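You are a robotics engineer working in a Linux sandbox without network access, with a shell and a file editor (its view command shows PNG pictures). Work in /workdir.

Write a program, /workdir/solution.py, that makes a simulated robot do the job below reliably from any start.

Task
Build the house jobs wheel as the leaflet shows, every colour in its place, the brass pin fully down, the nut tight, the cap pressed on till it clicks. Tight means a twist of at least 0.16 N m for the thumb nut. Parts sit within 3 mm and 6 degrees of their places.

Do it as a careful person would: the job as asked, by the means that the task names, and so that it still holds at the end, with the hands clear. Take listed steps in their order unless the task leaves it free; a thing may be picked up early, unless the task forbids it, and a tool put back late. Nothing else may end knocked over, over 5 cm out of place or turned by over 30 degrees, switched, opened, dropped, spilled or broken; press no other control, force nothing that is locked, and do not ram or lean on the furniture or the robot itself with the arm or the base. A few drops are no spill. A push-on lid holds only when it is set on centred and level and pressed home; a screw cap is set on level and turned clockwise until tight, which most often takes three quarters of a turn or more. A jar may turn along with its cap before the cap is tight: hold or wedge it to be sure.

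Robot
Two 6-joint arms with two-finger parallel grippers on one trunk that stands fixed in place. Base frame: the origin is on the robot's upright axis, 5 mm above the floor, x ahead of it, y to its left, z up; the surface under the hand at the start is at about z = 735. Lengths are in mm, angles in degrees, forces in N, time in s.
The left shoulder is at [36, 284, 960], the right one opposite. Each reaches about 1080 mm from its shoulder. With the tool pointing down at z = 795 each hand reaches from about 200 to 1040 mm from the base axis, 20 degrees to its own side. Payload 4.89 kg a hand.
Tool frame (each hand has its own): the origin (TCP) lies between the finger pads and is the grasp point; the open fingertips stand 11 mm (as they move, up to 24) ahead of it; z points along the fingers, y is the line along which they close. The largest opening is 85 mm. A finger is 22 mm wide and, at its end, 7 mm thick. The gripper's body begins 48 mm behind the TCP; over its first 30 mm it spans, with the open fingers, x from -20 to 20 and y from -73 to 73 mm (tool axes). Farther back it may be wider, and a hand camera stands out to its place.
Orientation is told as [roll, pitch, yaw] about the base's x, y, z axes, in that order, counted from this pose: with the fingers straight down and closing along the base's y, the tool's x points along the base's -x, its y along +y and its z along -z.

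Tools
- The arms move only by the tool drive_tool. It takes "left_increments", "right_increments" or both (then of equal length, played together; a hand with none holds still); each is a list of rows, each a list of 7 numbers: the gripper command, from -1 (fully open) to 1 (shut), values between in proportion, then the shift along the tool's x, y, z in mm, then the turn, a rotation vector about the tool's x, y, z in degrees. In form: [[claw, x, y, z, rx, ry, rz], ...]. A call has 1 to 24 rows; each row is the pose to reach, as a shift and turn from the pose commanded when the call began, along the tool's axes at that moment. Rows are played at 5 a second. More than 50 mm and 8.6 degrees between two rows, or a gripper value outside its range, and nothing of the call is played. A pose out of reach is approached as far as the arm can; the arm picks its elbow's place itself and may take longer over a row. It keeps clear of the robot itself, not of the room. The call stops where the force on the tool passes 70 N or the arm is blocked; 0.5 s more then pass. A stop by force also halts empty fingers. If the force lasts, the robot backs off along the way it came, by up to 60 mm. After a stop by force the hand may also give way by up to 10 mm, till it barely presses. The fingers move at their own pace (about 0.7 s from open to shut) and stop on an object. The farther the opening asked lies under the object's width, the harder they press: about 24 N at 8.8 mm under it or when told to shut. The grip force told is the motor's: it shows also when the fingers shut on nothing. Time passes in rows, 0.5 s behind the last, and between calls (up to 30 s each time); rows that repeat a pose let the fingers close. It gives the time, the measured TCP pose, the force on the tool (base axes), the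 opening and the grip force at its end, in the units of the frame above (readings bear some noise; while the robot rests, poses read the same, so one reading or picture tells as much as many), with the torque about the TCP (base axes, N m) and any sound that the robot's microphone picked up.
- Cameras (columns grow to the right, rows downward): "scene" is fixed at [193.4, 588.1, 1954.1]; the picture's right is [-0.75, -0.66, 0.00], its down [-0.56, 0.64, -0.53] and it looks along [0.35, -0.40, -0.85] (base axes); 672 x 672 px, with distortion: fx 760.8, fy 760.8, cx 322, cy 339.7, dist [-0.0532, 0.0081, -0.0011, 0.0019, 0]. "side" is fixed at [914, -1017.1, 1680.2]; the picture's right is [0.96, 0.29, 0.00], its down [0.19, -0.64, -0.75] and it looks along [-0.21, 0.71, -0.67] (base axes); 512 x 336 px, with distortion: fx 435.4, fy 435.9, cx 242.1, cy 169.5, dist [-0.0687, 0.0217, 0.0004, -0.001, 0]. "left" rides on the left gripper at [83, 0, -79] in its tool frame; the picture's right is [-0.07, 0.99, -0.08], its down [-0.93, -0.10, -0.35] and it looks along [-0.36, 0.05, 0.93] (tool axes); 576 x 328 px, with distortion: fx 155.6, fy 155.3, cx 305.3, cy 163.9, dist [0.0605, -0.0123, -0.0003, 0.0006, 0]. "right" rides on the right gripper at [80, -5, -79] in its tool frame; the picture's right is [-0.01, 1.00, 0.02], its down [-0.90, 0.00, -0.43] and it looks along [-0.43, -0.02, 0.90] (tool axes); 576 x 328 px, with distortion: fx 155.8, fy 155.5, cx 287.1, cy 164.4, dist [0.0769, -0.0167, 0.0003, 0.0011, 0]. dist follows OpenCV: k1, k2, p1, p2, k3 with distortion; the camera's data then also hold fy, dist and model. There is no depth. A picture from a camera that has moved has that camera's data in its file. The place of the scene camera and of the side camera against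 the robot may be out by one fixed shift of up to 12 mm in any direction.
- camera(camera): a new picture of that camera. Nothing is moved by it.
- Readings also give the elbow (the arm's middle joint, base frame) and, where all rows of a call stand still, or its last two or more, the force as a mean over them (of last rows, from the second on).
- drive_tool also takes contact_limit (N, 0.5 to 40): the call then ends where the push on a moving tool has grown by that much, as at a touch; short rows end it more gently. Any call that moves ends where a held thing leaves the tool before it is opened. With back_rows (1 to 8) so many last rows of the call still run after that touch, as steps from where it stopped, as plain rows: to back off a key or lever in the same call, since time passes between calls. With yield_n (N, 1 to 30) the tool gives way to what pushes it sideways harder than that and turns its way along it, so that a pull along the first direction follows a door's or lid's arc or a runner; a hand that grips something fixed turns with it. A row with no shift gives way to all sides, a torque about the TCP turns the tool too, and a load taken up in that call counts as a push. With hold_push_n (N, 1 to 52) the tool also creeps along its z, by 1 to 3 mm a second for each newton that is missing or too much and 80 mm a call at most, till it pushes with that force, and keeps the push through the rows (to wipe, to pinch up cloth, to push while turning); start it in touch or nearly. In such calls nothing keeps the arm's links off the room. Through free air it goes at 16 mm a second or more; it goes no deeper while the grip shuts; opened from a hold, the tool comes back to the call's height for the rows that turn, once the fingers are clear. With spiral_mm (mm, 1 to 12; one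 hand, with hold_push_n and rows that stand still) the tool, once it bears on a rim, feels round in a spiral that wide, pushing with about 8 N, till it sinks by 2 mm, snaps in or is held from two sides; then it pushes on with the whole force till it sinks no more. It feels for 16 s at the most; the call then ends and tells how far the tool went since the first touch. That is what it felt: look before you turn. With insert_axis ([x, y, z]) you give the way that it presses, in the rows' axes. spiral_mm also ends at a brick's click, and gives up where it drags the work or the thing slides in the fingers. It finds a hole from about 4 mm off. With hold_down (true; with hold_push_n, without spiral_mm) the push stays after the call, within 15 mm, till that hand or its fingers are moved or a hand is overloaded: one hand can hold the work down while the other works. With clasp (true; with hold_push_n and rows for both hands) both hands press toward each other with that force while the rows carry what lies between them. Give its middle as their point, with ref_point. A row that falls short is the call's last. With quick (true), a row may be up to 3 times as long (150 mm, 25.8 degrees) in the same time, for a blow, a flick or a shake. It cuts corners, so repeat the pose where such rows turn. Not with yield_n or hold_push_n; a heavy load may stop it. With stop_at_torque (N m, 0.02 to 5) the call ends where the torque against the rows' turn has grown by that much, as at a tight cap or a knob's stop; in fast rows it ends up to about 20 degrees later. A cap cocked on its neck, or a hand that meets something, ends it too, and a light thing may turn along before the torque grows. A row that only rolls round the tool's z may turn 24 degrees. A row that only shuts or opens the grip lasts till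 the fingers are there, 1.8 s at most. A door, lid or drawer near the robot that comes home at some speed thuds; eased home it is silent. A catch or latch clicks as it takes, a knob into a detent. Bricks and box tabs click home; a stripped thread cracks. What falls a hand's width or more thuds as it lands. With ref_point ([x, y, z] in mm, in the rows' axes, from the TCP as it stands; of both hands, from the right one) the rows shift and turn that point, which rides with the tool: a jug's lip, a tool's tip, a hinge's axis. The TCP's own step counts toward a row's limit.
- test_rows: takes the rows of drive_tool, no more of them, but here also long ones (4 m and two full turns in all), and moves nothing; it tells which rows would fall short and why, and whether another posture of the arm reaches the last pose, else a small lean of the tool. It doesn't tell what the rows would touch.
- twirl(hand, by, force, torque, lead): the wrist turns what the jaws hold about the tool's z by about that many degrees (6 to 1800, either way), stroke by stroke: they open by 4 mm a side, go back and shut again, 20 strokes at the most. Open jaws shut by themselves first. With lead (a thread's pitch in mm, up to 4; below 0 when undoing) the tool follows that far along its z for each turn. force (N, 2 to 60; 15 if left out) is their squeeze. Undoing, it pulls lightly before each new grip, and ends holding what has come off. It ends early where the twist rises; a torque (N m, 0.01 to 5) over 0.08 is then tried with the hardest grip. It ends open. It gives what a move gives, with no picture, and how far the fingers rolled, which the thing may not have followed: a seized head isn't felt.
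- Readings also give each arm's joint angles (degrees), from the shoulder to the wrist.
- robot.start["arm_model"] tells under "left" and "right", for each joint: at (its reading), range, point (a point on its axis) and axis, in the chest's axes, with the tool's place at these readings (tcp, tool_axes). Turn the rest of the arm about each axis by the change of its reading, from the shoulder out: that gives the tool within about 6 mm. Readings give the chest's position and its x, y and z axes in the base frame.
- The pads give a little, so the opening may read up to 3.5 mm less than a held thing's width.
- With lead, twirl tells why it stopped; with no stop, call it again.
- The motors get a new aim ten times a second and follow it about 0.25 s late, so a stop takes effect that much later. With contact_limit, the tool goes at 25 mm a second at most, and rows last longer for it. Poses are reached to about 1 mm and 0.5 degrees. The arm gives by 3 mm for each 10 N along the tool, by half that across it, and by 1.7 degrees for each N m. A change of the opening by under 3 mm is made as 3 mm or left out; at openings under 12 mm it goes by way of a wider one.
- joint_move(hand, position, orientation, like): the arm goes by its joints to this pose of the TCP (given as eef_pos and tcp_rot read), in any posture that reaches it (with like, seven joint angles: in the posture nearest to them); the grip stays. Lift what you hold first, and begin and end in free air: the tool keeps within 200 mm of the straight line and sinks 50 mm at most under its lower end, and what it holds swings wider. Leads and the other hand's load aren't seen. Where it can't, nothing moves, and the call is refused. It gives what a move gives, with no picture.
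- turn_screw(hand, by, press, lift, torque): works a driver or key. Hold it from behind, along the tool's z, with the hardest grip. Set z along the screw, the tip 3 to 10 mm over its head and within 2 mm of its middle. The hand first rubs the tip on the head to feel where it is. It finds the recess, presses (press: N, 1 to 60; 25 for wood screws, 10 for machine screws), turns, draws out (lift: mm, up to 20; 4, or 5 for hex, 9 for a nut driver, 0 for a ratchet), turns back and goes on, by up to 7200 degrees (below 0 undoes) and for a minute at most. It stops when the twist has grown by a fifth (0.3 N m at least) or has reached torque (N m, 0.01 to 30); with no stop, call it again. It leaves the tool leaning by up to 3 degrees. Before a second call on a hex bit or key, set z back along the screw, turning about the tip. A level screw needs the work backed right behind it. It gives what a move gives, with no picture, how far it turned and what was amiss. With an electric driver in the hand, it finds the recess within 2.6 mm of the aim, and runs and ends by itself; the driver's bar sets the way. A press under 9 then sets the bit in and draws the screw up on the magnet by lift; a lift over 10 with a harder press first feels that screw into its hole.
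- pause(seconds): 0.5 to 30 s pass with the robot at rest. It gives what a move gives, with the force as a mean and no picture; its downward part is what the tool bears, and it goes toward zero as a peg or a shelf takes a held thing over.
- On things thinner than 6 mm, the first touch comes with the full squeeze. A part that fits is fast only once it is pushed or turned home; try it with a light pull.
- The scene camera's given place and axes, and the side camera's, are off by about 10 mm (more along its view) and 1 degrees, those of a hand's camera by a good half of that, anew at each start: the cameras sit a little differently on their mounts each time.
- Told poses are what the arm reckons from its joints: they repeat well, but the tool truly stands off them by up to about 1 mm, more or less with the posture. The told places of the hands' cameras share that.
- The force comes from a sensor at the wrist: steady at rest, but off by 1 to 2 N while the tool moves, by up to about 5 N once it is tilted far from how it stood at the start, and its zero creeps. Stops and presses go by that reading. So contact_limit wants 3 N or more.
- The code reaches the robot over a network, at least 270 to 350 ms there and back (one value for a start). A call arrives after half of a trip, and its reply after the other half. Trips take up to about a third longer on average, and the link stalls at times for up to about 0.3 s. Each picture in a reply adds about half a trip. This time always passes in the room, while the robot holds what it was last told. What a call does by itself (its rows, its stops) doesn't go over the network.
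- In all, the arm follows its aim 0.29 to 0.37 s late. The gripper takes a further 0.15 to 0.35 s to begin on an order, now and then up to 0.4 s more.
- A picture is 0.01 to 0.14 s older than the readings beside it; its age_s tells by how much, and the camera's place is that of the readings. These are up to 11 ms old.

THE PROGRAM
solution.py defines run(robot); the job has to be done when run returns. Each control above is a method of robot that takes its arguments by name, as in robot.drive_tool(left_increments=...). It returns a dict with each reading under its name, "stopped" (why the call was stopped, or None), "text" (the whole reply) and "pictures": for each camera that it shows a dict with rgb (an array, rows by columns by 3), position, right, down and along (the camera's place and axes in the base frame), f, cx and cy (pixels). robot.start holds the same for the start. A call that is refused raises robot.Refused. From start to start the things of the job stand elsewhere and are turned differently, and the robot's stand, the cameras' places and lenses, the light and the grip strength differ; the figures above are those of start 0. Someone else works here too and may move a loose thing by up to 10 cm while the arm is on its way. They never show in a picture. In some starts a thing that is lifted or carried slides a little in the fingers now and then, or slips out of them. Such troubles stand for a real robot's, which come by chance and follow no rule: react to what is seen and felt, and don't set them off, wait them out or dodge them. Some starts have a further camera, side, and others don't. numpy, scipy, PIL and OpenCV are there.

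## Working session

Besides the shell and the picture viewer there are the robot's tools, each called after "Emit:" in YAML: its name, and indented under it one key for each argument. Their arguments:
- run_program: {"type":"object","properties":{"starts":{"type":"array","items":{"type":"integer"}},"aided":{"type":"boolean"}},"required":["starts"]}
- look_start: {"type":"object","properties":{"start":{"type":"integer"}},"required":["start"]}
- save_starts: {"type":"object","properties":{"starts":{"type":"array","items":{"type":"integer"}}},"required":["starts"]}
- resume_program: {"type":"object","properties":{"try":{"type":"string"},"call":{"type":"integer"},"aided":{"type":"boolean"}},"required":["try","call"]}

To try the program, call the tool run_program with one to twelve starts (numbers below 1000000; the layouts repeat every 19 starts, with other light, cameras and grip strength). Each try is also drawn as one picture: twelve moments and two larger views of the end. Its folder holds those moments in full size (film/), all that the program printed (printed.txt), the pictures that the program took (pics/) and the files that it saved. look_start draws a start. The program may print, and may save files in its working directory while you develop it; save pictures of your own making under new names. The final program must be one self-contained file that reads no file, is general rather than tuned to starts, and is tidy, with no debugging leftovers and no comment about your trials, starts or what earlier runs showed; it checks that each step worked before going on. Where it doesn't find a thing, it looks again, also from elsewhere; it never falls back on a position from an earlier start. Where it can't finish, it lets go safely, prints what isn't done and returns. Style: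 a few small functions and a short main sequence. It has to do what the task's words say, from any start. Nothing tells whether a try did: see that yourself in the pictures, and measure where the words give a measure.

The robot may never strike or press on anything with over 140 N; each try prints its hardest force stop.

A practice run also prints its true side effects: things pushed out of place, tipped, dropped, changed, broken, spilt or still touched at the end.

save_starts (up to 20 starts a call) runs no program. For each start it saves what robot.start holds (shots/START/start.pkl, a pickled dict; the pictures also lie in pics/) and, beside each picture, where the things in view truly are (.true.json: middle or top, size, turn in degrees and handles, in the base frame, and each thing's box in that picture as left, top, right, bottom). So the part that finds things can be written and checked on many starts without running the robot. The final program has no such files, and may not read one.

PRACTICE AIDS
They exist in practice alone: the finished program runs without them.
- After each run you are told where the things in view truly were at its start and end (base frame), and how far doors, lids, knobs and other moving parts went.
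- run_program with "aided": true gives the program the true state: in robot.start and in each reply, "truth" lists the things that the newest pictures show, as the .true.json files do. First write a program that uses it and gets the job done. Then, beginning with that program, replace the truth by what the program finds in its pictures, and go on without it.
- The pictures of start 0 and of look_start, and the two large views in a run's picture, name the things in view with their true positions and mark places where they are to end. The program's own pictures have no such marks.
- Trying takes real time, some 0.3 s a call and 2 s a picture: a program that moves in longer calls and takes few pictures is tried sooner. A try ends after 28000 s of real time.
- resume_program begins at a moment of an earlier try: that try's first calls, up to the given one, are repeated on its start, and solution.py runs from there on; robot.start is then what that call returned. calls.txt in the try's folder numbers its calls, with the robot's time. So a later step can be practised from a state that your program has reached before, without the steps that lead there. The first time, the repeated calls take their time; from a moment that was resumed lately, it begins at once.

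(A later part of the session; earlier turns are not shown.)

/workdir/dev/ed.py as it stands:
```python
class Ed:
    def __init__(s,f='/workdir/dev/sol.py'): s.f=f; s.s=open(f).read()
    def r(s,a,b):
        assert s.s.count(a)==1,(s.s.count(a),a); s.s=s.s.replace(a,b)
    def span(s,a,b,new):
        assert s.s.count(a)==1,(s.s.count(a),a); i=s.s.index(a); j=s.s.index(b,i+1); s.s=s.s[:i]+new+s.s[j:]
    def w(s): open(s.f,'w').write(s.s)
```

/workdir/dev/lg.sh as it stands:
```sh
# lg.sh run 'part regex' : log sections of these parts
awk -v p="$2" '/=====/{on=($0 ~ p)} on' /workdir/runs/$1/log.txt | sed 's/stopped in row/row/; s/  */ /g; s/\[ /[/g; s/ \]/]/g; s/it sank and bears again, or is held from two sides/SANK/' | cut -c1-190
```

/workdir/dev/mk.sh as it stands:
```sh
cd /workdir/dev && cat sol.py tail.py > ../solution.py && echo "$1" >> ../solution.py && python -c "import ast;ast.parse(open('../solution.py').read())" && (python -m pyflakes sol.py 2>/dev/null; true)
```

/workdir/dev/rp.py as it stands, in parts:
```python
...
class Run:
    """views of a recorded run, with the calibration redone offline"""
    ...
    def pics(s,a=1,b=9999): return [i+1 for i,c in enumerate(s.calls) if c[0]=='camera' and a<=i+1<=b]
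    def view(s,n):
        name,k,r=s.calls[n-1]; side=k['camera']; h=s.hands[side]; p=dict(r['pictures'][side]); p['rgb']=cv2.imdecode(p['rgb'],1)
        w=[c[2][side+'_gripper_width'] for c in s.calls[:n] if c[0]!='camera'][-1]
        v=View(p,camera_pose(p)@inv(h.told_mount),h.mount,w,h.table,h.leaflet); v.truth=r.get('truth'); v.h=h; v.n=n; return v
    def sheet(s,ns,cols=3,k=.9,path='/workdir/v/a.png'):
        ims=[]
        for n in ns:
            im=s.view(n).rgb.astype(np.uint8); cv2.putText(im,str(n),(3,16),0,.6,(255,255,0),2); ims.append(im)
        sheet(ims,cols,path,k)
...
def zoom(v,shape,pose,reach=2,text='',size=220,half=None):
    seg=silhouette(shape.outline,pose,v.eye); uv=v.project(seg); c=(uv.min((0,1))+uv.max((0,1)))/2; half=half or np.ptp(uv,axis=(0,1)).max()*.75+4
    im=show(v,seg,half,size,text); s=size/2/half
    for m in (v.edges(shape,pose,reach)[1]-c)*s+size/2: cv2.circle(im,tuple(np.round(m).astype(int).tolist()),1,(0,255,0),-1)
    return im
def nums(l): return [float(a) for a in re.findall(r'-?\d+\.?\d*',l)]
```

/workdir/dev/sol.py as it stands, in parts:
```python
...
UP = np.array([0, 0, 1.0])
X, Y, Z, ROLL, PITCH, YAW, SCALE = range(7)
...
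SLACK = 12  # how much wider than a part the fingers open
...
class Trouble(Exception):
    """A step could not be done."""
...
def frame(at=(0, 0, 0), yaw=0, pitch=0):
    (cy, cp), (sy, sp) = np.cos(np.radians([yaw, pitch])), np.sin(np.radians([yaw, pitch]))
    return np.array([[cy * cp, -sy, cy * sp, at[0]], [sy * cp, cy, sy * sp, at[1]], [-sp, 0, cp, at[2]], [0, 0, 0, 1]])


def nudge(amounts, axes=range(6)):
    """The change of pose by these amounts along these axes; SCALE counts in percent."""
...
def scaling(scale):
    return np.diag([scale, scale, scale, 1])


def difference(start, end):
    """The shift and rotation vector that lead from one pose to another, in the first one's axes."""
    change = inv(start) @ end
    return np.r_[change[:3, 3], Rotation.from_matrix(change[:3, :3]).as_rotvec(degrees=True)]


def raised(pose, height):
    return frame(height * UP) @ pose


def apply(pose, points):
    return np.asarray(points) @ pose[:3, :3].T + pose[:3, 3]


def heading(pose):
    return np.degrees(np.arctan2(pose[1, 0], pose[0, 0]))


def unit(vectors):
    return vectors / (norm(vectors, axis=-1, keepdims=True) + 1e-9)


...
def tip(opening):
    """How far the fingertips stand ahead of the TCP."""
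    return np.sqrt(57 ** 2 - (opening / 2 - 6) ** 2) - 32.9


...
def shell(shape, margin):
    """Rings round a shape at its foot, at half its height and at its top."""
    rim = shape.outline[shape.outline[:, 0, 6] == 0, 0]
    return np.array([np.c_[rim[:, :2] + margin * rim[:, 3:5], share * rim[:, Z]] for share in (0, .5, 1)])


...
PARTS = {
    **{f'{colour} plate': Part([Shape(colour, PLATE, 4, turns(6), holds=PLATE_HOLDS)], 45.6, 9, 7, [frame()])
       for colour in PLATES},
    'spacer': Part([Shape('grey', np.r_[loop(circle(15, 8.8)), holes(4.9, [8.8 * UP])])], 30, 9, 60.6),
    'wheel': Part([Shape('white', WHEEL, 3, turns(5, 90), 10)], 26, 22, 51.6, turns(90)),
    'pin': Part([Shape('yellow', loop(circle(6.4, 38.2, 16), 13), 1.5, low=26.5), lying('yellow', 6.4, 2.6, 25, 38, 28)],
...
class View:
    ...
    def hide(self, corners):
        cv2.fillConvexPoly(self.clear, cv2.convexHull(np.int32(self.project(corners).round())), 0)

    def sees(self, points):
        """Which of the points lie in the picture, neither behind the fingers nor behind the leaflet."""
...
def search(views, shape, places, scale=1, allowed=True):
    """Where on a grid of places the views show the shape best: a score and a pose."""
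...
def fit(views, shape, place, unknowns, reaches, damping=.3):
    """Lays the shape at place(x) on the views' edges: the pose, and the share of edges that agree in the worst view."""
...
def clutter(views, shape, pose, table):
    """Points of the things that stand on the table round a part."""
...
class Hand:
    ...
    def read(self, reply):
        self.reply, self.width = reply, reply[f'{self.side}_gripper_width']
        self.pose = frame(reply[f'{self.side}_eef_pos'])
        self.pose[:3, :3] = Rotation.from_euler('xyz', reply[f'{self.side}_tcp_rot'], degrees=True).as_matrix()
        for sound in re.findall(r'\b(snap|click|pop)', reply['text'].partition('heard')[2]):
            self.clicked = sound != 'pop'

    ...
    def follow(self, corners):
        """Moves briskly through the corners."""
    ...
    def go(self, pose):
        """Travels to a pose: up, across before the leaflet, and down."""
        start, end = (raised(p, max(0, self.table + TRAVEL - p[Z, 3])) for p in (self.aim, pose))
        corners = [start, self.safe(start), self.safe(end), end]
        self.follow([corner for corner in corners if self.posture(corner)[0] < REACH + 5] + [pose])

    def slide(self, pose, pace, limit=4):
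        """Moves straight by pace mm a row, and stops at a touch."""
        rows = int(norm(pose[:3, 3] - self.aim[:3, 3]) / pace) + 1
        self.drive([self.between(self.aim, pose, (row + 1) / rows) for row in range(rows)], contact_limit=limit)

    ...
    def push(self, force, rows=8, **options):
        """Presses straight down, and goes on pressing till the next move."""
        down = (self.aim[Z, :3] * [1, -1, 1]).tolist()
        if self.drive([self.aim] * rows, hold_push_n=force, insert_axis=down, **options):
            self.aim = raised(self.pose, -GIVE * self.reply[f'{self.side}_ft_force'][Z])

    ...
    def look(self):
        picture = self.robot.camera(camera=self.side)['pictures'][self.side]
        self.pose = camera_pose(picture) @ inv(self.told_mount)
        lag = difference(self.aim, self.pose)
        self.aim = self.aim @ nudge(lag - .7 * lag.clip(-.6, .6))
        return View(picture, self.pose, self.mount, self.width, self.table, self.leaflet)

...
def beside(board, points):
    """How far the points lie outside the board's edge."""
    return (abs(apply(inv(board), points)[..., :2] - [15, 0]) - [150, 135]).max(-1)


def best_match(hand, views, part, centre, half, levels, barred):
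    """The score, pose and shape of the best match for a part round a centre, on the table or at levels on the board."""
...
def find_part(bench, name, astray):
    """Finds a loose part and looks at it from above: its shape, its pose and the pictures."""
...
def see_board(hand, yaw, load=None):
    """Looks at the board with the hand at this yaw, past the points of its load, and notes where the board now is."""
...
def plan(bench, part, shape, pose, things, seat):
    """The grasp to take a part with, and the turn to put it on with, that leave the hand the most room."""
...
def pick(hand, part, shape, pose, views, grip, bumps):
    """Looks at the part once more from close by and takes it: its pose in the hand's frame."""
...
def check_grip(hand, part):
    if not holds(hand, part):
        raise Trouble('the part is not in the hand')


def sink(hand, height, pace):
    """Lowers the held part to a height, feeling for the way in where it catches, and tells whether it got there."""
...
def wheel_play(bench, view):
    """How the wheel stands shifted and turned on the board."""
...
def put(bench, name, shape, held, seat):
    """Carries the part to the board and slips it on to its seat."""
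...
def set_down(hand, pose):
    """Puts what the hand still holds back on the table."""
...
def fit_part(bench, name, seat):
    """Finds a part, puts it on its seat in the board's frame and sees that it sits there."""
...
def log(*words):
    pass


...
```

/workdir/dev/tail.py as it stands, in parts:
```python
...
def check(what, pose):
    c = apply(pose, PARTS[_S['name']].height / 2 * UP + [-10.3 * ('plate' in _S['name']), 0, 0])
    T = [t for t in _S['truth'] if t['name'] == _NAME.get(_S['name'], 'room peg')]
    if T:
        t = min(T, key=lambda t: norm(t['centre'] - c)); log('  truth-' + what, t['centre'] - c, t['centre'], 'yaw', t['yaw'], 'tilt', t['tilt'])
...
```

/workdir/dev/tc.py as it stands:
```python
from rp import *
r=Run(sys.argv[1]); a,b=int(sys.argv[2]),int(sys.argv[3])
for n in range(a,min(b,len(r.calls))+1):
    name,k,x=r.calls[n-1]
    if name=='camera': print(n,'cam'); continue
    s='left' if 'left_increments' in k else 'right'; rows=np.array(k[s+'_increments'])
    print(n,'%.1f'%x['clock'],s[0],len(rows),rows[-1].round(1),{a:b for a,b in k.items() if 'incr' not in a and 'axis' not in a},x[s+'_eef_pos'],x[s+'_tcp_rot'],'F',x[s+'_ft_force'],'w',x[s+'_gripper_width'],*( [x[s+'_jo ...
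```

```bash
cd /workdir/dev && python tc.py 014_start10 78 80; python tc.py 014_start10 105 107; python tc.py 014_start10 132 134; cat > t29.py <<'E'
from rp import *
r=Run('014_start11'); h=r.hands['right']; ns=r.pics(24,38); V=[r.view(n) for n in ns]; part=PARTS['pin']
m=best_match(h,V,part,np.array([668,-427,0]),60,(0,),[]); print(m[0],m[1][:3,3],m[2] is part.shapes[0])
print([t for v in V for t in v.truth if t['name']=='stop pin'][0])
P=frame([668,-427,747])@scaling(h.scale)
ims=[zoom(v,part.shapes[0],P,text=str(v.n),half=30) for v in V if v.sees(P[None,:3,3])[0]]
r=Run('014_start10')
ims2=[r.view(n).rgb for n in (76,137)]
r=Run('014_start5')
ims2+=[r.view(n).rgb for n in r.pics(83,85)+r.pics(194,197)]
sheet(ims,6); a=cv2.imread('/workdir/v/a.png'); sheet(ims2,2); b=cv2.imread('/workdir/v/a.png'); sheet([np.pad(a,((0,0),(0,max(0,b.shape[1]-a.shape[1])),(0,0)))],1,rgb=False)
w=max(a.shape[1],b.shape[1]); cv2.imwrite('/workdir/v/a.png',np.vstack([np.pad(x,((0,0),(0,w-x.shape[1]),(0,0))) for x in (a,b)]))
E
OMP_NUM_THREADS=1 python t29.py; sh lg.sh 014_start5 'purple|black' | grep "plan\|hand\|truth\|>\|sink\|sits" ; sh lg.sh 014_start6 'teal' | grep "plan\|hand\|truth\|>\|sink\|sits"
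```

```text
78 144.7 l 12 [-0.4 -0.   0.  44.5 -0.   0.  -0. ] {'contact_limit': 4} [876.1, 380.3, 759.2] [0.1, 0.2, -71.5] F [0.0, 0.0, 0.5] w 59.2 
79 147.1 l 2 [ 1. -0.  0. -0. -0.  0.  0.] {} [876.1, 380.3, 759.3] [0.1, 0.2, -71.5] F [0.1, -0.2, 0.4] w 48.8 
80 148.5 l 2 [ 1. -0.  0. -0. -0.  0.  0.] {} [876.1, 380.3, 759.3] [0.1, 0.2, -71.5] F [0.2, -0.4, 0.4] w 48.8 
105 196.2 l 12 [-0.4  0.  -0.  44.5 -0.   0.   0. ] {'contact_limit': 4} [876.0, 380.4, 759.2] [-0.1, 0.1, -71.0] F [0.0, -0.2, 0.7] w 59.2 
106 198.6 l 2 [ 1.  0. -0. -0. -0.  0. -0.] {} [876.0, 380.4, 759.2] [-0.1, 0.1, -71.1] F [-0.2, -0.3, 0.7] w 48.8 
107 200.0 l 2 [ 1.  0. -0. -0. -0.  0. -0.] {} [876.0, 380.4, 759.2] [-0.1, 0.1, -71.1] F [0.4, 0.0, 0.9] w 48.8 
132 247.8 l 12 [-0.4  0.   0.  44.5 -0.   0.   0. ] {'contact_limit': 4} [877.2, 380.5, 758.9] [0.1, 0.2, -70.8] F [-1.0, -0.1, 0.4] w 59.2 
133 250.4 l 2 [ 1. -0.  0. -0. -0.  0. -0.] {} [877.1, 380.5, 758.9] [0.0, 0.2, -70.8] F [-0.8, -0.9, 0.6] w 48.4 
134 253.9 l 12 [   1.  -244.2 -171.8 -121.4   -0.     0.    -3.3] {} [793.8, 93.6, 880.3] [-0.3, -0.1, -67.6] F [-0.5, -0.2, -0.4] w 48.4 
0.4948216351437015 [ 672.5  -427.    741.99] True
{'name': 'stop pin', 'centre': [668.0, -427.0, 768.0], 'size': [15.0, 15.0, 41.0], 'yaw': -145.0, 'tilt': 0, 'foot_top_z': [747.0, 788.0]}
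 74 139 plan 51.69 33.01 (38.26 -25.00 0.00)
 76 144 truth-part [0.1 -0.11 0.03] [881.0, 325.0, 737.0] yaw 6.00 tilt 0
 83 161 in hand 0.80 [7.02 4.09 8.71] 48.30
 83 161 truth-held [-6.24 -1.68 1.27] [738.0, 66.0, 768.0] yaw -94.00 tilt 4
 85 165 > l contac=4 [734.7, 124.9, 782.6] F [-0.7, 0.5, 0.7] Tz 0.03 w 48.30 row 4: CONTACT
 86 168 > l hold_p=8 [734.8, 125.3, 782.1] F [-6.4, 2.6, 8.8] Tz 0.01 w 48.30 
 87 171 > l hold_p=10 spiral=3 [734.1, 125.7, 775.5] F [0.3, 0.5, 1.1] Tz -0.01 w 48.30 went: [-0.7, 0.2, -6.5] | row 2: SANK
 87 171 sink 1.02
 88 172 > l contac=4 [734.1, 125.8, 775.5] F [0.0, 0.6, 0.8] Tz -0.02 w 48.30 row 2: CONTACT
 89 175 > l hold_p=8 [734.3, 125.8, 775.4] F [0.0, 0.5, 5.6] Tz 0.00 w 48.30 
 90 182 > l hold_p=10 spiral=3 [732.6, 124.5, 775.3] F [-0.3, -0.4, 0.2] Tz 0.00 w 48.30 went: [-1.8, -1.3, -0.3] | row 2: SANK
 90 182 sink 2.82
 93 186 sits 0.82 [-5.33 -1.42 -8.39]
 93 186 truth-part [-8.19 2.69 5.15] [726.0, 66.0, 757.0] yaw -105.00 tilt 4
 126 248 plan 6.65 3.44 (75.47 -0.00 0.00)
 128 253 truth-part [0.34 0.03 1.11] [726.0, 66.0, 757.0] yaw -105.00 tilt 4
 135 266 in hand 1.00 [1.08 0.53 0.99] 48.60
 135 266 truth-held [0.27 -0.39 1.63] [736.0, 64.0, 768.0] yaw -94.00 tilt 1
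 137 270 > r contac=4 [744.4, 62.6, 776.0] F [-0.3, -0.5, 0.1] Tz 0.03 w 48.60 row 6: CONTACT
 138 274 > r hold_p=8 [744.5, 62.9, 769.0] F [-1.8, -2.2, 7.3] Tz 0.15 w 48.60 
 138 274 sink -1.19
 141 278 sits 0.93 [0. 0.34 0.26]
 141 278 truth-part [-0.04 -0.32 0.93] [734.0, 64.0, 752.0] yaw -95.00 tilt 0
 185 372 plan 5.75 1.05 (-127.64 -0.00 -90.00)
 188 381 truth-part [-0.29 -0.53 0.03] [425.0, 413.0, 737.0] yaw 53.00 tilt 0
 195 397 in hand 0.56 [-0.25 0.03 2.22] 48.30
 195 397 truth-held [0.38 -1.29 -3.42] [629.0, -27.0, 764.0] yaw 176.00 tilt 0
 197 402 > l contac=4 [627.9, -36.4, 774.0] F [0.2, -0.1, 0.4] Tz 0.01 w 48.30 row 6: CONTACT
 198 405 > l hold_p=8 [628.4, -36.3, 773.8] F [-2.5, 1.7, 6.3] Tz -0.05 w 48.30 
 199 422 > l hold_p=10 spiral=3 [622.8, -33.0, 771.9] F [0.6, -5.7, 7.9] Tz 0.00 w 48.30 went: [-5.7, 3.0, -1.6]
 199 422 sink 0.72
 200 423 > l contac=4 [622.8, -32.9, 771.8] F [2.5, -4.1, -1.3] Tz 0.15 w 48.30 row 1: CONTACT
 201 426 > l hold_p=8 [622.8, -32.7, 771.7] F [2.2, -6.6, 6.5] Tz 0.26 w 48.30 
 202 430 > l hold_p=10 spiral=3 [622.7, -35.1, 771.7] F [0.1, -3.3, 1.2] Tz -0.14 w 48.30 went: [0.0, -2.2, -0.3] | row 2: SANK
 202 430 sink 2.52
 205 435 sits 0.83 [-1.21 -0.52 0.1]
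 205 435 truth-part [-0.32 1.38 0.15] [624.0, -25.0, 752.0] yaw 175.00 tilt 0
 149 291 plan 4.03 2.14 (115.03 -0.00 90.00)
 151 297 truth-part [0.07 -0.86 0.7] [547.0, 290.0, 743.0] yaw 115.00 tilt 0
 158 314 in hand 0.50 [-0.82 0.81 -2.96] 42.80
 158 314 truth-held [0.27 0.35 -4.49] [664.0, 83.0, 766.0] yaw -13.00 tilt 0
 160 318 > l contac=4 [665.6, 91.6, 779.5] F [0.3, -0.3, 0.9] Tz 0.01 w 42.80 row 5: CONTACT
 161 322 > l hold_p=8 [665.8, 91.3, 779.4] F [-3.5, -0.2, 9.4] Tz 0.03 w 42.80 
 162 339 > l hold_p=10 spiral=3 [664.1, 96.8, 777.7] F [-4.4, 7.1, 9.1] Tz -0.38 w 42.80 went: [-1.8, 5.4, -1.8]
 162 339 sink 2.21
 163 340 > l contac=4 [664.5, 96.6, 777.7] F [-0.6, 2.2, 0.2] Tz -0.15 w 42.80 row 1: CONTACT
 164 343 > l hold_p=8 [664.6, 96.0, 777.3] F [-3.5, 6.2, 7.4] Tz -0.27 w 42.80 
 165 360 > l hold_p=10 spiral=3 [662.4, 96.6, 775.6] F [2.6, 3.9, 7.0] Tz -0.09 w 42.80 went: [-2.4, 0.5, -2.0]
 165 360 sink 2.11
 168 365 sits 0.97 [-1. -1.11 -0.61]
 168 365 truth-part [-0.06 -0.82 0.5] [661.0, 88.0, 756.0] yaw -11.00 tilt 0
```

View /workdir/v/a.png

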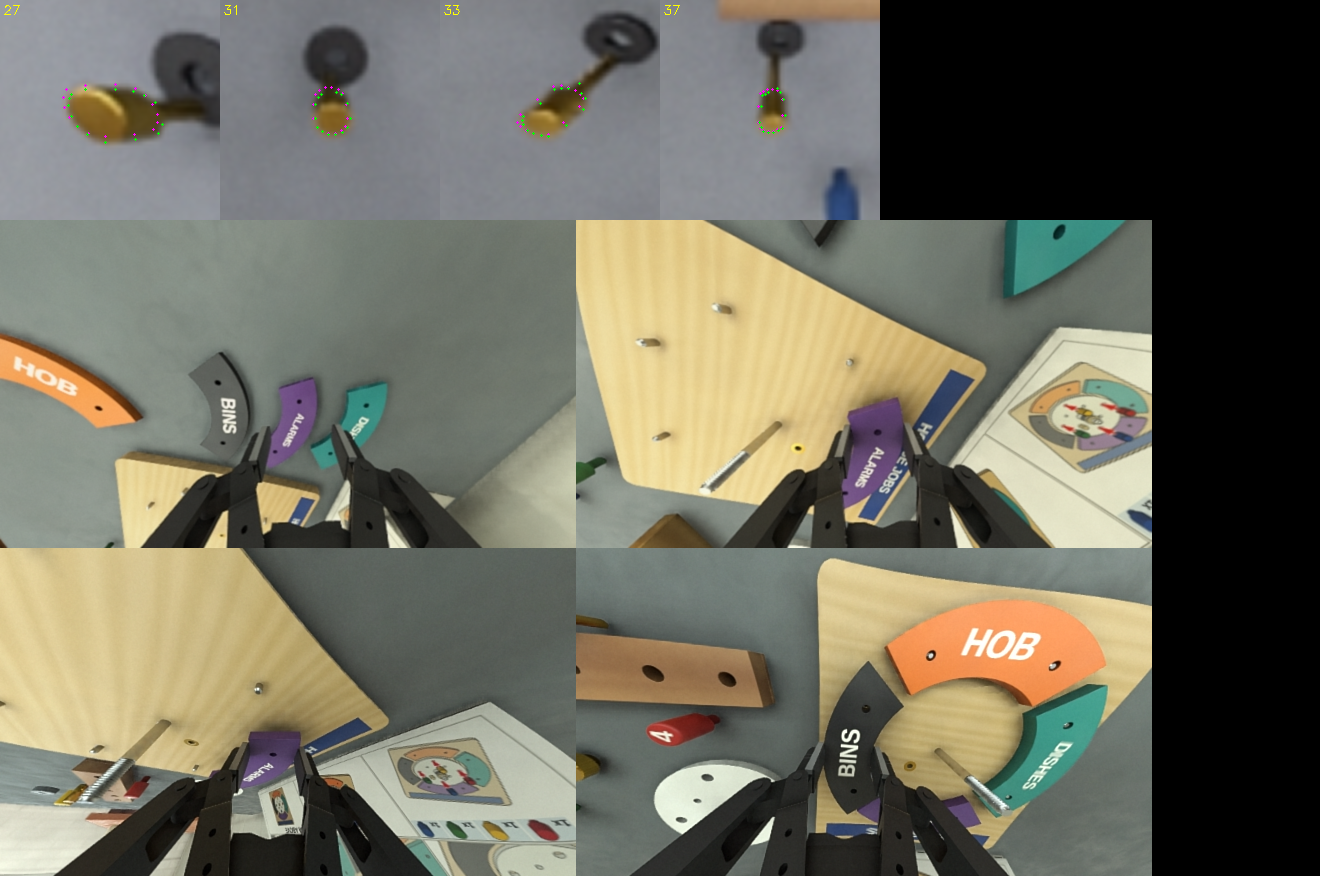

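```bash
cd /workdir/dev && cat > t30.py <<'E'
from rp import *
import collections
cnt=collections.Counter()
for d in sorted(glob.glob('/workdir/runs/'+sys.argv[1])):
    out=[]
    for l in open(d+'/log.txt'):
        if '=====' in l: name=l.split('===== ')[1].strip(); z0=None
        if 'truth-part' in l and z0 is None: z0=np.array(nums(l)[2:5])
        if 'truth-held' in l and z0 is not None:
            x=nums(l); e=np.array(x[2:5])-z0; cnt[name.split()[-1]]+=1
            if e[2]<-1.8 or norm(e[:2])>2.5 or x[-1]>2: out.append(f'{name}@{int(x[0])} {e.round(1)} t{x[-1]:.0f}')
        if 'left the tool' in l and '>' in l: out.append('DROP '+name+'@'+l.split()[0])
    if out: print(d.split('/')[-1],'; '.join(out))
print(cnt)
E
python t30.py '01[0-4]*'
```

```text
010_start2 DROP purple plate@140
010_start4 purple plate@76 [-3.6 -0.6  0. ] t-104
010_start5 purple plate@75 [-0.4  2.5 -0.1] t-95; DROP teal plate@107; DROP teal plate@140
010_start6 DROP teal plate@92
011_start0 nut@255 [ -1.1  -0.5 -26.4] t-93; nut@262 [ -1.   -0.5 -26. ] t-93; nut@269 [ -1.   -0.4 -25.9] t-93; nut@276 [ -0.9  -0.5 -26.2] t-93; nut@283 [ -1.2  -0.8 -25.8] t-93; nut@290 [  0.1  -0.5 -26. ] t-94; nut@297 [ -0.5  -0.4 -25.7] t-94; nut@304 [  0.   -0.7 -25.7] t-94
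011_start2 DROP washer@208; nut@260 [  0.3  -0.  -26.4] t-77; nut@267 [  0.4  -0.1 -26.6] t-77; nut@274 [  0.5   0.1 -26.4] t-77; nut@281 [  0.2  -0.3 -27.1] t-77; nut@288 [  0.3  -0.2 -26.7] t-77; nut@295 [  0.3   0.4 -26.7] t-77; nut@302 [  0.4  -0.2 -26.9] t-77; nut@309 [  0.3  -0.3 -27.3] t-77
011_start21 nut@249 [  0.4  -0.9 -26.9] t-77; nut@256 [  0.4   0.1 -27.5] t-77; nut@263 [  0.6   0.3 -27.5] t-77; nut@270 [  0.1   0.  -27.2] t-77; nut@277 [  0.1   0.3 -27.3] t-77; nut@284 [  0.2   0.5 -27.2] t-77; nut@291 [  0.2   0.6 -27.2] t-77; nut@298 [ -0.    0.4 -27.1] t-77
011_start4 purple plate@76 [-1.8  2.1  0.7] t-104; black plate@140 [ 2.9  0.7 -0.2] t-104; nut@259 [  0.2   0.7 -28.4] t-104; nut@266 [ -0.6   0.8 -29.5] t-104; nut@273 [ -0.1   0.5 -29.3] t-104; nut@280 [  0.3   1.2 -29.2] t-104; nut@287 [  0.4   0.9 -29.3] t-104
011_start5 DROP purple plate@71; DROP purple plate@83
011_start9 teal plate@75 [-1.8  1.9  0.7] t-103; nut@250 [ -0.4  -0.  -29.1] t-103; nut@257 [ -0.2   0.1 -28.4] t-103; nut@264 [ -0.2   0.2 -28.6] t-103; nut@271 [ -0.3   0.1 -28.6] t-103; nut@278 [ -0.2  -0.1 -28.1] t-103Traceback (most recent call last):
  File "/workdir/dev/t30.py", line 6, in <module>
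    for l in open(d+'/log.txt'):
             ~~~~^^^^^^^^^^^^^^
FileNotFoundError: [Errno 2] No such file or directory: '/workdir/runs/012_start9/log.txt'
```

```bash
cd /workdir/dev && python t30.py '01[34]*'; sh lg.sh 014_start8 'black|wheel|nut' | grep "plan\|hand\|truth\|>\|sink\|sits\|tight"
```

```text
013_start1 teal plate@95 [-2.9  0.2  0.5] t0; orange plate@115 [-0.2 -4.   1.1] t0; black plate@135 [-1.8 -0.6 -2.2] t0; DROP green peg@373; green peg@402 [-1.  -3.1 -0.5] t13; green peg@410 [-0.7 -3.6 -0.8] t12
013_start11 teal plate@120 [ 0.5  1.  -3.3] t0; DROP orange plate@140; DROP orange plate@141; orange plate@169 [-0.6 -0.1  1.1] t8; orange plate@177 [-0.2 -0.7  0.7] t8; DROP orange plate@315
013_start15 blue peg@373 [-0.2 -0.5 -2.6] t0
013_start5 DROP black plate@144; black plate@173 [-0.1 10.6  0.3] t5; black plate@181 [-0.2 10.3  0.3] t5
013_start6 DROP orange plate@110; pin@218 [ 0.3 -0.6 -7.1] t0; pin@227 [ 0.2 -1.  -4.4] t3
014_start1 DROP wheel@176
014_start10 purple plate@137 [ 3.4  1.  -1.3] t3
014_start11 DROP black plate@282; DROP black plate@308
014_start5 purple plate@83 [-6.3 -1.6  1.2] t4; black plate@195 [ 0.7 -0.8 -3.4] t0; DROP washer@277; washer@306 [0.3 0.1 0.4] t180
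014_start6 DROP purple plate@83; DROP purple plate@109; purple plate@138 [-1.3  1.   1.2] t8; teal plate@158 [ 0.2  1.2 -5.2] t0; DROP orange plate@178
014_start8 black plate@167 [ 0.6 -0.7 -2.2] t0; wheel@209 [ 0.2  0.4 -2. ] t0; nut@272 [ 0.   0.9 -4.7] t0
Counter({'plate': 66, 'peg': 49, 'spacer': 14, 'wheel': 14, 'pin': 13, 'washer': 12, 'nut': 12, 'cap': 12})
 158 298 plan 4.25 2.54 (103.11 -0.00 -90.00)
 160 303 truth-part [-0.04 0.14 -0.31] [899.0, 279.0, 747.0] yaw -76.00 tilt 0
 167 318 in hand 0.58 [-0.45 -0.21 1.43] 43.50
 167 318 truth-held [0.53 -0.52 -2.5] [792.0, -35.0, 773.0] yaw 180.00 tilt 0
 169 322 > l contac=4 [792.6, -43.8, 788.7] F [-0.7, 1.0, -0.6] Tz 0.00 w 43.50 row 4: CONTACT
 170 324 > l hold_p=8 [792.6, -43.7, 782.8] F [-1.2, -0.3, 6.6] Tz 0.01 w 43.50 
 170 324 sink 1.53
 171 325 > l contac=4 [792.6, -43.7, 782.8] F [-0.5, 0.8, 1.1] Tz 0.00 w 43.50 row 1: CONTACT
 172 328 > l hold_p=8 [792.4, -43.9, 782.7] F [-1.5, 1.0, 6.9] Tz 0.10 w 43.50 
 173 346 > l hold_p=10 spiral=3 [789.9, -40.5, 780.0] F [-0.7, -2.3, 7.9] Tz 0.36 w 43.50 went: [-2.6, 3.5, -2.6]
 173 346 sink 0.73
 176 351 sits 0.88 [-1.52 0.32 0.13]
 176 351 truth-part [0.58 1.6 0.22] [791.0, -30.0, 761.0] yaw 179.00 tilt 0
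 200 401 plan 0.96 0.09 (7.14 -0.00 0.00)
 202 404 truth-part [-0.02 -0.06 -0.73] [878.0, -231.0, 753.0] yaw -83.00 tilt 0
 209 417 in hand 0.48 [-0.49 -0.21 -4.42] 24.80
 209 417 truth-held [0.19 0.38 -2.74] [793.0, 58.0, 831.0] yaw -95.00 tilt 0
 211 421 sink -0.08
 212 425 > r contac=4 [793.5, 57.7, 800.3] F [0.3, 0.0, 0.5] Tz 0.00 w 24.80 row 13: CONTACT
 213 428 > r hold_p=8 [793.6, 57.8, 800.3] F [-0.9, -0.9, 7.0] Tz 0.00 w 24.80 
 214 434 > r hold_p=10 spiral=3 [792.9, 53.6, 799.5] F [-0.2, -0.2, 0.0] Tz 0.00 w 24.80 went: [-1.0, -4.1, -0.8] | row 2: SANK
 214 434 sink 2.20
 217 438 sits 1.00 [-0.42 -0.54 -5.32]
 217 438 truth-part [0.37 -0.32 0.17] [793.0, 54.0, 776.0] yaw -96.00 tilt 0
 263 523 plan 0.29 0.14 (0.00 -0.00 30.00)
 265 527 truth-part [0.45 -0.59 0.11] [817.0, -348.0, 750.0] yaw 113.00 tilt 0
 272 539 truth-held [0.45 0.28 -4.55] [793.0, 55.0, 826.0] yaw 142.00 tilt 0
 274 544 sink -0.17
 275 545 > r contac=4 [792.8, 54.6, 829.4] F [-0.1, -0.3, 1.1] Tz 0.01 w 24.80 row 3: CONTACT
 276 548 > r hold_p=8 [792.8, 54.6, 829.3] F [-4.4, -2.4, 8.1] Tz 0.00 w 24.80 
 277 554 > r hold_p=10 spiral=3 [793.0, 54.5, 828.9] F [-4.3, -3.4, -0.5] Tz -0.01 w 24.80 went: [0.2, 0.0, -0.4] | row 2: SANK
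 277 554 sink 2.49
 315 684 > r stop_a=0.25 [793.5, 55.5, 821.3] F [0.4, -0.5, 0.4] Tz -0.27 w 24.80 row 6: the torque grew by the amount asked
 316 686 tight -5.11 0.27
```

```bash
cd /workdir/dev && cat > t31.py <<'E'
from rp import *
def in_hand(view, shape, held):
    level=frame(view.hand[:3,3],heading(view.hand)); pose=inv(level)@view.hand@held
    big=shape.step>2
    axes=[Z,X,Y,YAW,PITCH] if big else [Z]
    def f(g,reaches): 
        return fit([view],shape,lambda x: level@nudge(x,axes)@g,len(axes),reaches)
    G=[frame(-s*UP,y)@pose for s in (0,3,6) for y in ((0,-6,6,-12,12) if big else (0,))]
    p,_=max((f(g,(6,3,2) if big else (3,2)) for g in G),key=lambda r:r[1])
    p,s=f(inv(level)@p,(3,2))
    return p,s
ims=[]
for d in sorted(glob.glob('/workdir/runs/'+sys.argv[1])):
    r=Run(d.split('/')[-1]); out=[]
    for l in r.log:
        if '=====' in l: name=l.split('===== ')[1].strip(); z0=None
        if ' seek ' in l: ly=int(l.split()[-1])
        if 'truth-part' in l and z0 is None: z0=np.array(nums(l)[2:5])
        if 'truth-held' in l and z0 is not None and not ly:
            x=nums(l); v=r.view(int(x[0])); part=PARTS[name]; c=np.array(x[5:8])-x[2:5]; off=part.height/2*UP+[-10.3*('plate' in name),0,0]
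            P=frame(c,x[8]+90)@scaling(v.h.scale)@frame(-off); t=time.time()
            p,s=in_hand(v,part.shapes[0],inv(v.hand)@P); e=np.array(x[5:8])-apply(p,off); e[2]-=z0[2]; tilt=np.degrees(np.arccos(unit(p[:3,2])[2]))
            bad=abs(e[2])>1.5 or norm(e[:2])>1.8 or abs(tilt-x[-1]%180)>1.5 or s<.6
            if bad or x[4]-z0[2]<-1.8 or x[-1]>2:
                out.append(f'{"BAD " if bad else ""}{name}@{int(x[0])} slid {x[4]-z0[2]:.1f} e{e.round(1)} t{x[-1]:.0f}/{tilt:.1f} s{s:.2f}')
                if bad: ims.append(zoom(v,part.shapes[0],p,text=d[-2:]+' %d'%x[0]))
    print(d.split('/')[-1],*out,sep='\n   ')
sheet(ims,7,'/workdir/v/%s.png'%sys.argv[2],k=.9)
E
(OMP_NUM_THREADS=1 python t31.py '013*' a > o1.txt &  OMP_NUM_THREADS=1 python t31.py '014*' b > o2.txt; wait); cat o1.txt o2.txt
```

```text
013_start1
   BAD purple plate@75 slid -0.2 e[ 0.5 -1.7 -2.5] t0/0.2 s0.95
   BAD teal plate@95 slid 0.5 e[-1.4 -0.7 -1.8] t0/0.0 s1.00
   BAD orange plate@115 slid 1.1 e[ 0.8 -1.1 -1.7] t0/0.0 s1.00
   BAD black plate@135 slid -2.2 e[-1.4 -0.4 -1.7] t0/0.2 s1.00
   BAD nut@238 slid -0.5 e[ 0.6  0.3 -0.3] t0/0.0 s0.58
   BAD cap@300 slid -0.3 e[1.6 0.8 9.6] t0/0.0 s0.89
   BAD red peg@338 slid -0.1 e[0.7 0.8 0. ] t0/0.0 s0.57
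   BAD yellow peg@357 slid 0.2 e[1.3 0.2 0.3] t0/0.0 s0.31
013_start11
   BAD purple plate@100 slid 0.8 e[-0.3  0.6  2.5] t0/0.2 s0.88
   BAD teal plate@120 slid -3.3 e[-0.7  0.1  2.1] t0/0.2 s0.93
   BAD orange plate@169 slid 1.1 e[-0.6 -0.3  1.6] t8/1.7 s0.59
   BAD orange plate@177 slid 0.7 e[-0.6 -1.6  1. ] t8/2.1 s0.61
013_start15
   BAD spacer@163 slid -0.8 e[0.6 0.1 0.5] t0/0.0 s0.45
   BAD nut@286 slid 0.7 e[0.6 0.6 1.6] t1/0.0 s0.82
   BAD cap@354 slid 0.2 e[ 0.6 -0.2  5.1] t0/0.0 s0.44
   BAD blue peg@373 slid -2.6 e[ 0.5 -0.2  1.4] t0/0.0 s0.40
   BAD green peg@439 slid -0.6 e[0.4 0.6 0.8] t0/0.0 s0.38
013_start3
   BAD spacer@152 slid -0.0 e[ 0.8 -0.6  0.6] t0/0.0 s0.58
   BAD cap@303 slid -1.1 e[-0.7 -1.   2.8] t0/0.0 s0.44
   BAD blue peg@322 slid -0.2 e[-0.7 -0.7  0.7] t1/0.0 s0.38
013_start5
   BAD black plate@173 slid 0.3 e[-17.3   3.3  -0.9] t5/4.1 s0.54
   BAD black plate@181 slid 0.3 e[-17.3   3.   -0.9] t5/4.4 s0.54
   BAD spacer@236 slid 0.0 e[-0.1 -1.   0.1] t0/0.0 s0.57
013_start6
   BAD orange plate@139 slid 0.4 e[0.  0.2 0.1] t2/0.3 s1.00
   BAD spacer@178 slid -0.2 e[2.2 0.1 0.7] t0/0.0 s0.57
   BAD wheel@197 slid -0.2 e[ 1.6 -0.9  0.8] t0/0.2 s0.96
   BAD pin@218 slid -7.1 e[ 1.9 -1.2  0.1] t0/0.0 s0.90
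   BAD pin@227 slid -4.4 e[ 1.8 -1.6 -0.4] t3/0.0 s0.90
   BAD washer@249 slid -0.6 e[ 2.  -0.1  0.7] t0/0.0 s0.72
   BAD cap@325 slid 2.6 e[ 1.7 -0.2 10.5] t0/0.0 s0.62
   BAD blue peg@344 slid 0.4 e[ 1.3 -0.7 -0.5] t0/0.0 s0.50
   BAD green peg@402 slid 0.6 e[1.3 0.4 1. ] t0/0.0 s0.33
013_start7
   BAD spacer@164 slid 0.1 e[-1.  -0.   7.3] t0/0.0 s0.35
   BAD blue peg@329 slid 0.6 e[-0.4  0.1 -2.4] t0/0.0 s0.53
013_start8
014_start1
   BAD orange plate@121 slid 1.0 e[ 1.6 -1.1  1.1] t0/0.2 s1.00
   BAD spacer@160 slid -0.6 e[0.2 0.7 5.4] t0/0.0 s0.39
   BAD nut@267 slid 0.6 e[ 1.1  0.5 -0. ] t0/0.0 s0.55
   BAD cap@328 slid -0.1 e[1.5 1.  9.1] t0/0.0 s0.78
   BAD yellow peg@400 slid 0.9 e[1.1 0.5 0.7] t1/0.0 s0.35
014_start10
   purple plate@137 slid -1.3 e[ 1.1 -0.8 -1. ] t3/3.2 s1.00
   BAD nut@299 slid 0.5 e[-0.   0.3 -0.2] t0/0.0 s0.58
014_start11
014_start16
   BAD spacer@161 slid -0.7 e[-0.1  0.4 -1.1] t0/0.0 s0.43
   BAD nut@242 slid 0.2 e[-0.5 -0.6  0.1] t0/0.0 s0.58
   BAD cap@303 slid -0.0 e[-0.8 -0.1  2.3] t0/0.0 s0.40
   BAD blue peg@325 slid 0.9 e[-0.2  0.6  0.1] t0/0.0 s0.33
014_start17
   BAD spacer@161 slid 0.2 e[0.2 0.3 0.2] t0/0.0 s0.42
   BAD cap@333 slid -0.9 e[0.5 1.1 8.5] t0/0.0 s0.90
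   BAD blue peg@355 slid 0.8 e[-0.  -0.1  1.4] t0/0.0 s0.33
   BAD green peg@423 slid 0.1 e[0.7 0.1 0.8] t0/0.0 s0.44
014_start5
   BAD purple plate@83 slid 1.2 e[ 2.3 -4.2 -2.6] t4/2.9 s1.00
   black plate@195 slid -3.4 e[ 0.  -0.6  0.4] t0/0.3 s0.98
   BAD spacer@219 slid -0.2 e[ 0.6 -0.7 -0.1] t0/0.0 s0.54
   washer@306 slid 0.4 e[-0.2 -0.6  0.1] t180/0.0 s1.00
   BAD cap@386 slid 0.3 e[ 0.3 -0.5  4. ] t0/0.0 s0.56
   BAD blue peg@408 slid 0.6 e[ 0.  -0.2 -0.3] t0/0.0 s0.50
014_start6
   BAD purple plate@138 slid 1.2 e[-1.   0.6  1. ] t8/0.8 s0.95
   teal plate@158 slid -5.2 e[-0.5 -0.5  0.3] t0/0.2 s1.00
   BAD spacer@246 slid -0.8 e[ 1.6  0.3 -0.6] t0/0.0 s0.38
   BAD wheel@265 slid 0.3 e[ 1.5 -1.6 -0.1] t0/0.3 s0.97
   BAD cap@380 slid -0.2 e[1.7 0.2 8.6] t0/0.0 s0.60
   BAD blue peg@402 slid -1.6 e[ 1.7 -0.2 -3. ] t0/0.0 s0.38
   BAD yellow peg@451 slid 0.7 e[1.8 0.3 0.8] t0/0.0 s0.94
   BAD green peg@476 slid 0.2 e[ 1.3  0.5 -0.4] t0/0.0 s0.50
014_start8
   BAD purple plate@83 slid 1.2 e[ 4.4 -3.8 -1.2] t0/1.0 s0.92
   black plate@167 slid -2.2 e[ 0.1 -0.1  0.9] t0/0.2 s0.98
   BAD spacer@190 slid 0.1 e[0.6 0.6 7.9] t0/0.0 s0.27
   wheel@209 slid -2.0 e[0.  0.1 0.4] t0/0.2 s0.95
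   nut@272 slid -4.7 e[ 0.4  0.3 -0.9] t0/0.0 s0.77
   BAD cap@329 slid -0.1 e[ 0.8 -0.2  6. ] t0/0.0 s0.50
   BAD blue peg@351 slid -0.3 e[ 0.2  0.8 -0. ] t0/0.0 s0.44
   BAD green peg@424 slid -0.7 e[-0.4  0.4 -0.2] t0/0.0 s0.50
```

```bash
cd /workdir/dev && cat > t32.py <<'E'
from rp import *
import collections
D=collections.defaultdict(list)
for d in sorted(glob.glob('/workdir/runs/'+sys.argv[1])):
    L=open(d+'/log.txt').read().split('\n')
    for i,l in enumerate(L):
        if ' seek ' in l:
            x=nums(l); name=re.search(r'seek ([a-z ]+) ',l)[1]
            if x[6]<.5 or x[10]<.75: print(d[-11:],re.sub(' +',' ',l))
            else: D[name].append((x[2],x[6],x[10]))
for k,v in D.items(): print(k,np.min(v,0),np.median(v,0))
E
python t32.py '014*'
```

```text
014_start11  328 641 seek black plate 0.47 [702. 196. 741.82] 0.48 [698.27 192.18 752.06] 0.86 0
014_start11  386 762 seek pin 0.49 [910. 47. 741.82] 0.36 [908.09 44.3 741.99] 0.69 0
purple plate [0.39 0.59 0.92] [0.64 0.62 1.  ]
teal plate [0.54 0.59 0.98] [0.58 0.61 1.  ]
orange plate [0.47 0.53 0.92] [0.58 0.61 1.  ]
black plate [0.5  0.61 0.97] [0.66 0.64 1.  ]
spacer [0.76 0.78 1.  ] [0.88 0.86 1.  ]
wheel [0.74 0.85 0.96] [0.81 0.86 0.99]
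pin [0.65 0.74 0.81] [0.74 0.78 0.88]
washer [0.79 0.87 1.  ] [0.91 0.87 1.  ]
nut [0.58 0.59 0.94] [0.61 0.62 1.  ]
cap [0.78 0.82 0.94] [0.84 0.85 0.94]
blue peg [0.51 0.61 0.92] [0.6  0.71 1.  ]
red peg [0.64 0.7  1.  ] [0.66 0.79 1.  ]
yellow peg [0.63 0.73 0.88] [0.7  0.76 1.  ]
green peg [0.52 0.68 0.96] [0.59 0.77 1.  ]
```

```bash
cd /workdir/dev && cat > e8.py <<'E'
from ed import Ed
e=Ed()
e.r("45.6, 9, 7, [frame()])","46.4, 9, 7, [frame()])")
e.r("15, 15, 6.1, force=50, rest=3.5)","15, 16.5, 6.1, force=50, rest=3.5)")
e.r("20, 34, 12, force=10)","20, 33, 8, force=25, rest=4)")
e.r("""def locate(views""",'''def in_hand(view, shape, held):
    """A held part's pose in the hand's frame. It may have slid down, and a large one may have turned or sagged."""
    level, large = frame(view.hand[:3, 3], heading(view.hand)), shape.step > 2
    axes, yaws = ([Z, X, Y, YAW, PITCH], (0, -6, 6, -12, 12)) if large else ([Z], (0,))

    def settle(pose, reaches):
        return fit([view], shape, lambda x: level @ nudge(x, axes) @ inv(level) @ pose, len(axes), reaches)

    guesses = [level @ frame(-slip * UP, yaw) @ inv(level) @ view.hand @ held for slip in (0, 3, 6) for yaw in yaws]
    pose, _ = max((settle(guess, (6, 3, 2) if large else (3, 2)) for guess in guesses), key=lambda fitted: fitted[1])
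    pose, share = settle(pose, (3, 2))
    log('in hand', share, difference(view.hand @ held, pose))
    return inv(view.hand) @ pose if share > .7 else held


def locate(views''')
e.r("""                   (abs(places - centre)[..., :2] <= half).all(-1),
""","""                   (abs(places - centre)[..., :2] <= half).all(-1),
                   (abs(apply(inv(hand.leaflet), places)[..., :2] - [100, 0]) > [103, 223]).any(-1),
""")
e.r("def find_part(bench, name, astray):","def find_part(bench, name, tried):")
e.r("""levels = (0, 12, 22, 31) if astray or shift else (0,)
        barred = [(bench.hand.board @ seat)[:3, 3] for other, seat in bench.built.items() if 'plate' not in other]
""","""levels = (0, 12, 22, 31) if tried or shift else (0,)
        barred = [(bench.hand.board @ seat)[:3, 3] for other, seat in bench.built.items() if 'plate' not in other]
        barred += [spot for spot in tried if np.sum(norm(tried - spot, axis=1) < 5) > 2 and not shift]
""")
e.r("if near > .25 else","if near > .3 else")
e.r("""def sink(hand, height, pace):""","""def sink(hand, height, pace, force, short=2.5):""")
e.r("""    if hand.pose[Z, 3] > height + 2.5:
        hand.push(8, 10)
    if hand.pose[Z, 3] > height + 2.5:
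        hand.push(10, 2, spiral_mm=3)""","""    if hand.pose[Z, 3] > height + short:
        hand.push(force, 10)
    if hand.pose[Z, 3] > height + short:
        hand.push(max(10, force), 2, spiral_mm=3)""")
e.r("< height + 3.5","< height + short + 1")
e.span("    seat, above = raised(seat, part.rest)","    raise Trouble(f'the {name} would not go on')",'''    seat, above = raised(seat, part.rest) @ inv(shape.upright), part.depth * hand.scale
    force, short = float(np.clip(part.force, 8, 18)), 8 if above > 15 and not part.force else 2.5
    for _ in range(2):
        check_grip(hand, part)
        view = see_board(hand, heading(hand.board @ seat @ inv(held)), apply(held, shell(shape, 3).reshape(-1, 3)))
        play = wheel_play(bench, view) if name == 'pin' or 'peg' in name else frame()
        hand.go(raised(hand.board @ play @ seat @ inv(held), above + 13))
        view = hand.look()
        check_grip(hand, part)
        if name != 'cap':  # the white cap doesn't show against the wheel
            held = in_hand(view, shape, held)
        check('held', hand.pose @ held @ shape.upright)
        goal = hand.board @ play @ seat @ inv(held)
        hand.follow([raised(goal, above + 7)])
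        if sink(hand, goal[Z, 3] + max(above - 8, 1), 2, force):
            if abs(heading(play)) > 1:
                hand.slide(frame(apply(hand.board @ frame(yaw=-heading(play)), (play @ seat)[:3, 3])
                                 - (hand.board @ play @ seat)[:3, 3]) @ hand.aim, 1.5, 8)
            if hand.pose[Z, 3] < goal[Z, 3] + .5 or sink(hand, goal[Z, 3] - 1, 3.5 if above > 15 else 2, force, short):
                log('home', hand.pose[:3, 3] - goal[:3, 3])
                return hand.grip(hand.width + SLACK)
''')
e.r("frame(top + tip(0) * UP,","frame(top + (tip(0) - 1.2) * UP,")
e.r("""    if hand.reply['stopped']:
        hand.push(part.force, 12)
""","""    if hand.reply['stopped']:
        hand.push(part.force, 12)
    if hand.pose[Z, 3] > pose[Z, 3] + 1:
        hand.push(52, 12)
""")
e.r("-4 < hand.pose[Z, 3] - pose[Z, 3] < 2.5","abs(hand.pose[Z, 3] - pose[Z, 3]) < 2.5")
e.span("def fit_part","def steps",'''def fit_part(bench, name, seat):
    """Finds a part, puts it on its seat in the board's frame and makes sure that it sits there."""
    part, bumps, tried = PARTS[name], [], []
    finish = tighten if name == 'nut' else press if part.force else sits
    for _ in range(8):
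        log('=====', name)
        shape, pose, views = find_part(bench, name, tried)
        hand, things, grip = bench.hand, clutter(views, shape, pose, bench.hand.table), frame()
        tried.append(pose[:3, 3])
        try:
            grip, turned = plan(bench, part, shape, pose, np.vstack([things[beside(hand.board, things) > 3], *bumps]), seat)
            held = pick(hand, part, shape, pose, views, grip, bumps)
            for view in bench.left.views + bench.right.views:
                view.hide(apply(pose, shell(shape, 0).reshape(-1, 3)))
            put(bench, name, shape, held, turned)
        except Trouble as trouble:
            log('TROUBLE', trouble)
            set_down(hand, frame([*tried[0][:2], hand.table], heading(pose)) @ scaling(hand.scale) @ grip)
            continue
        if finish(bench, name, seat):
            bench.built[name] = seat
            return
    raise Trouble(f'the {name} could not be fitted')


''')
e.w()
E
python e8.py && sed -i 's/PARTS\[_S\[.name.\]\].height \/ 2/dict(cap=15, peg=34).get(_S["name"].split()[-1], PARTS[_S["name"]].height) \/ 2/' tail.py && grep -n "cap=15" tail.py && sh mk.sh "_DROP.update(plate=.1,peg=.25,pin=.5,nut=.4,cap=.3,wheel=.3,spacer=.4,washer=.3)"
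```

```text
18:    c = apply(pose, dict(cap=15, peg=34).get(_S["name"].split()[-1], PARTS[_S["name"]].height) / 2 * UP + [-10.3 * ('plate' in _S['name']), 0, 0])
```

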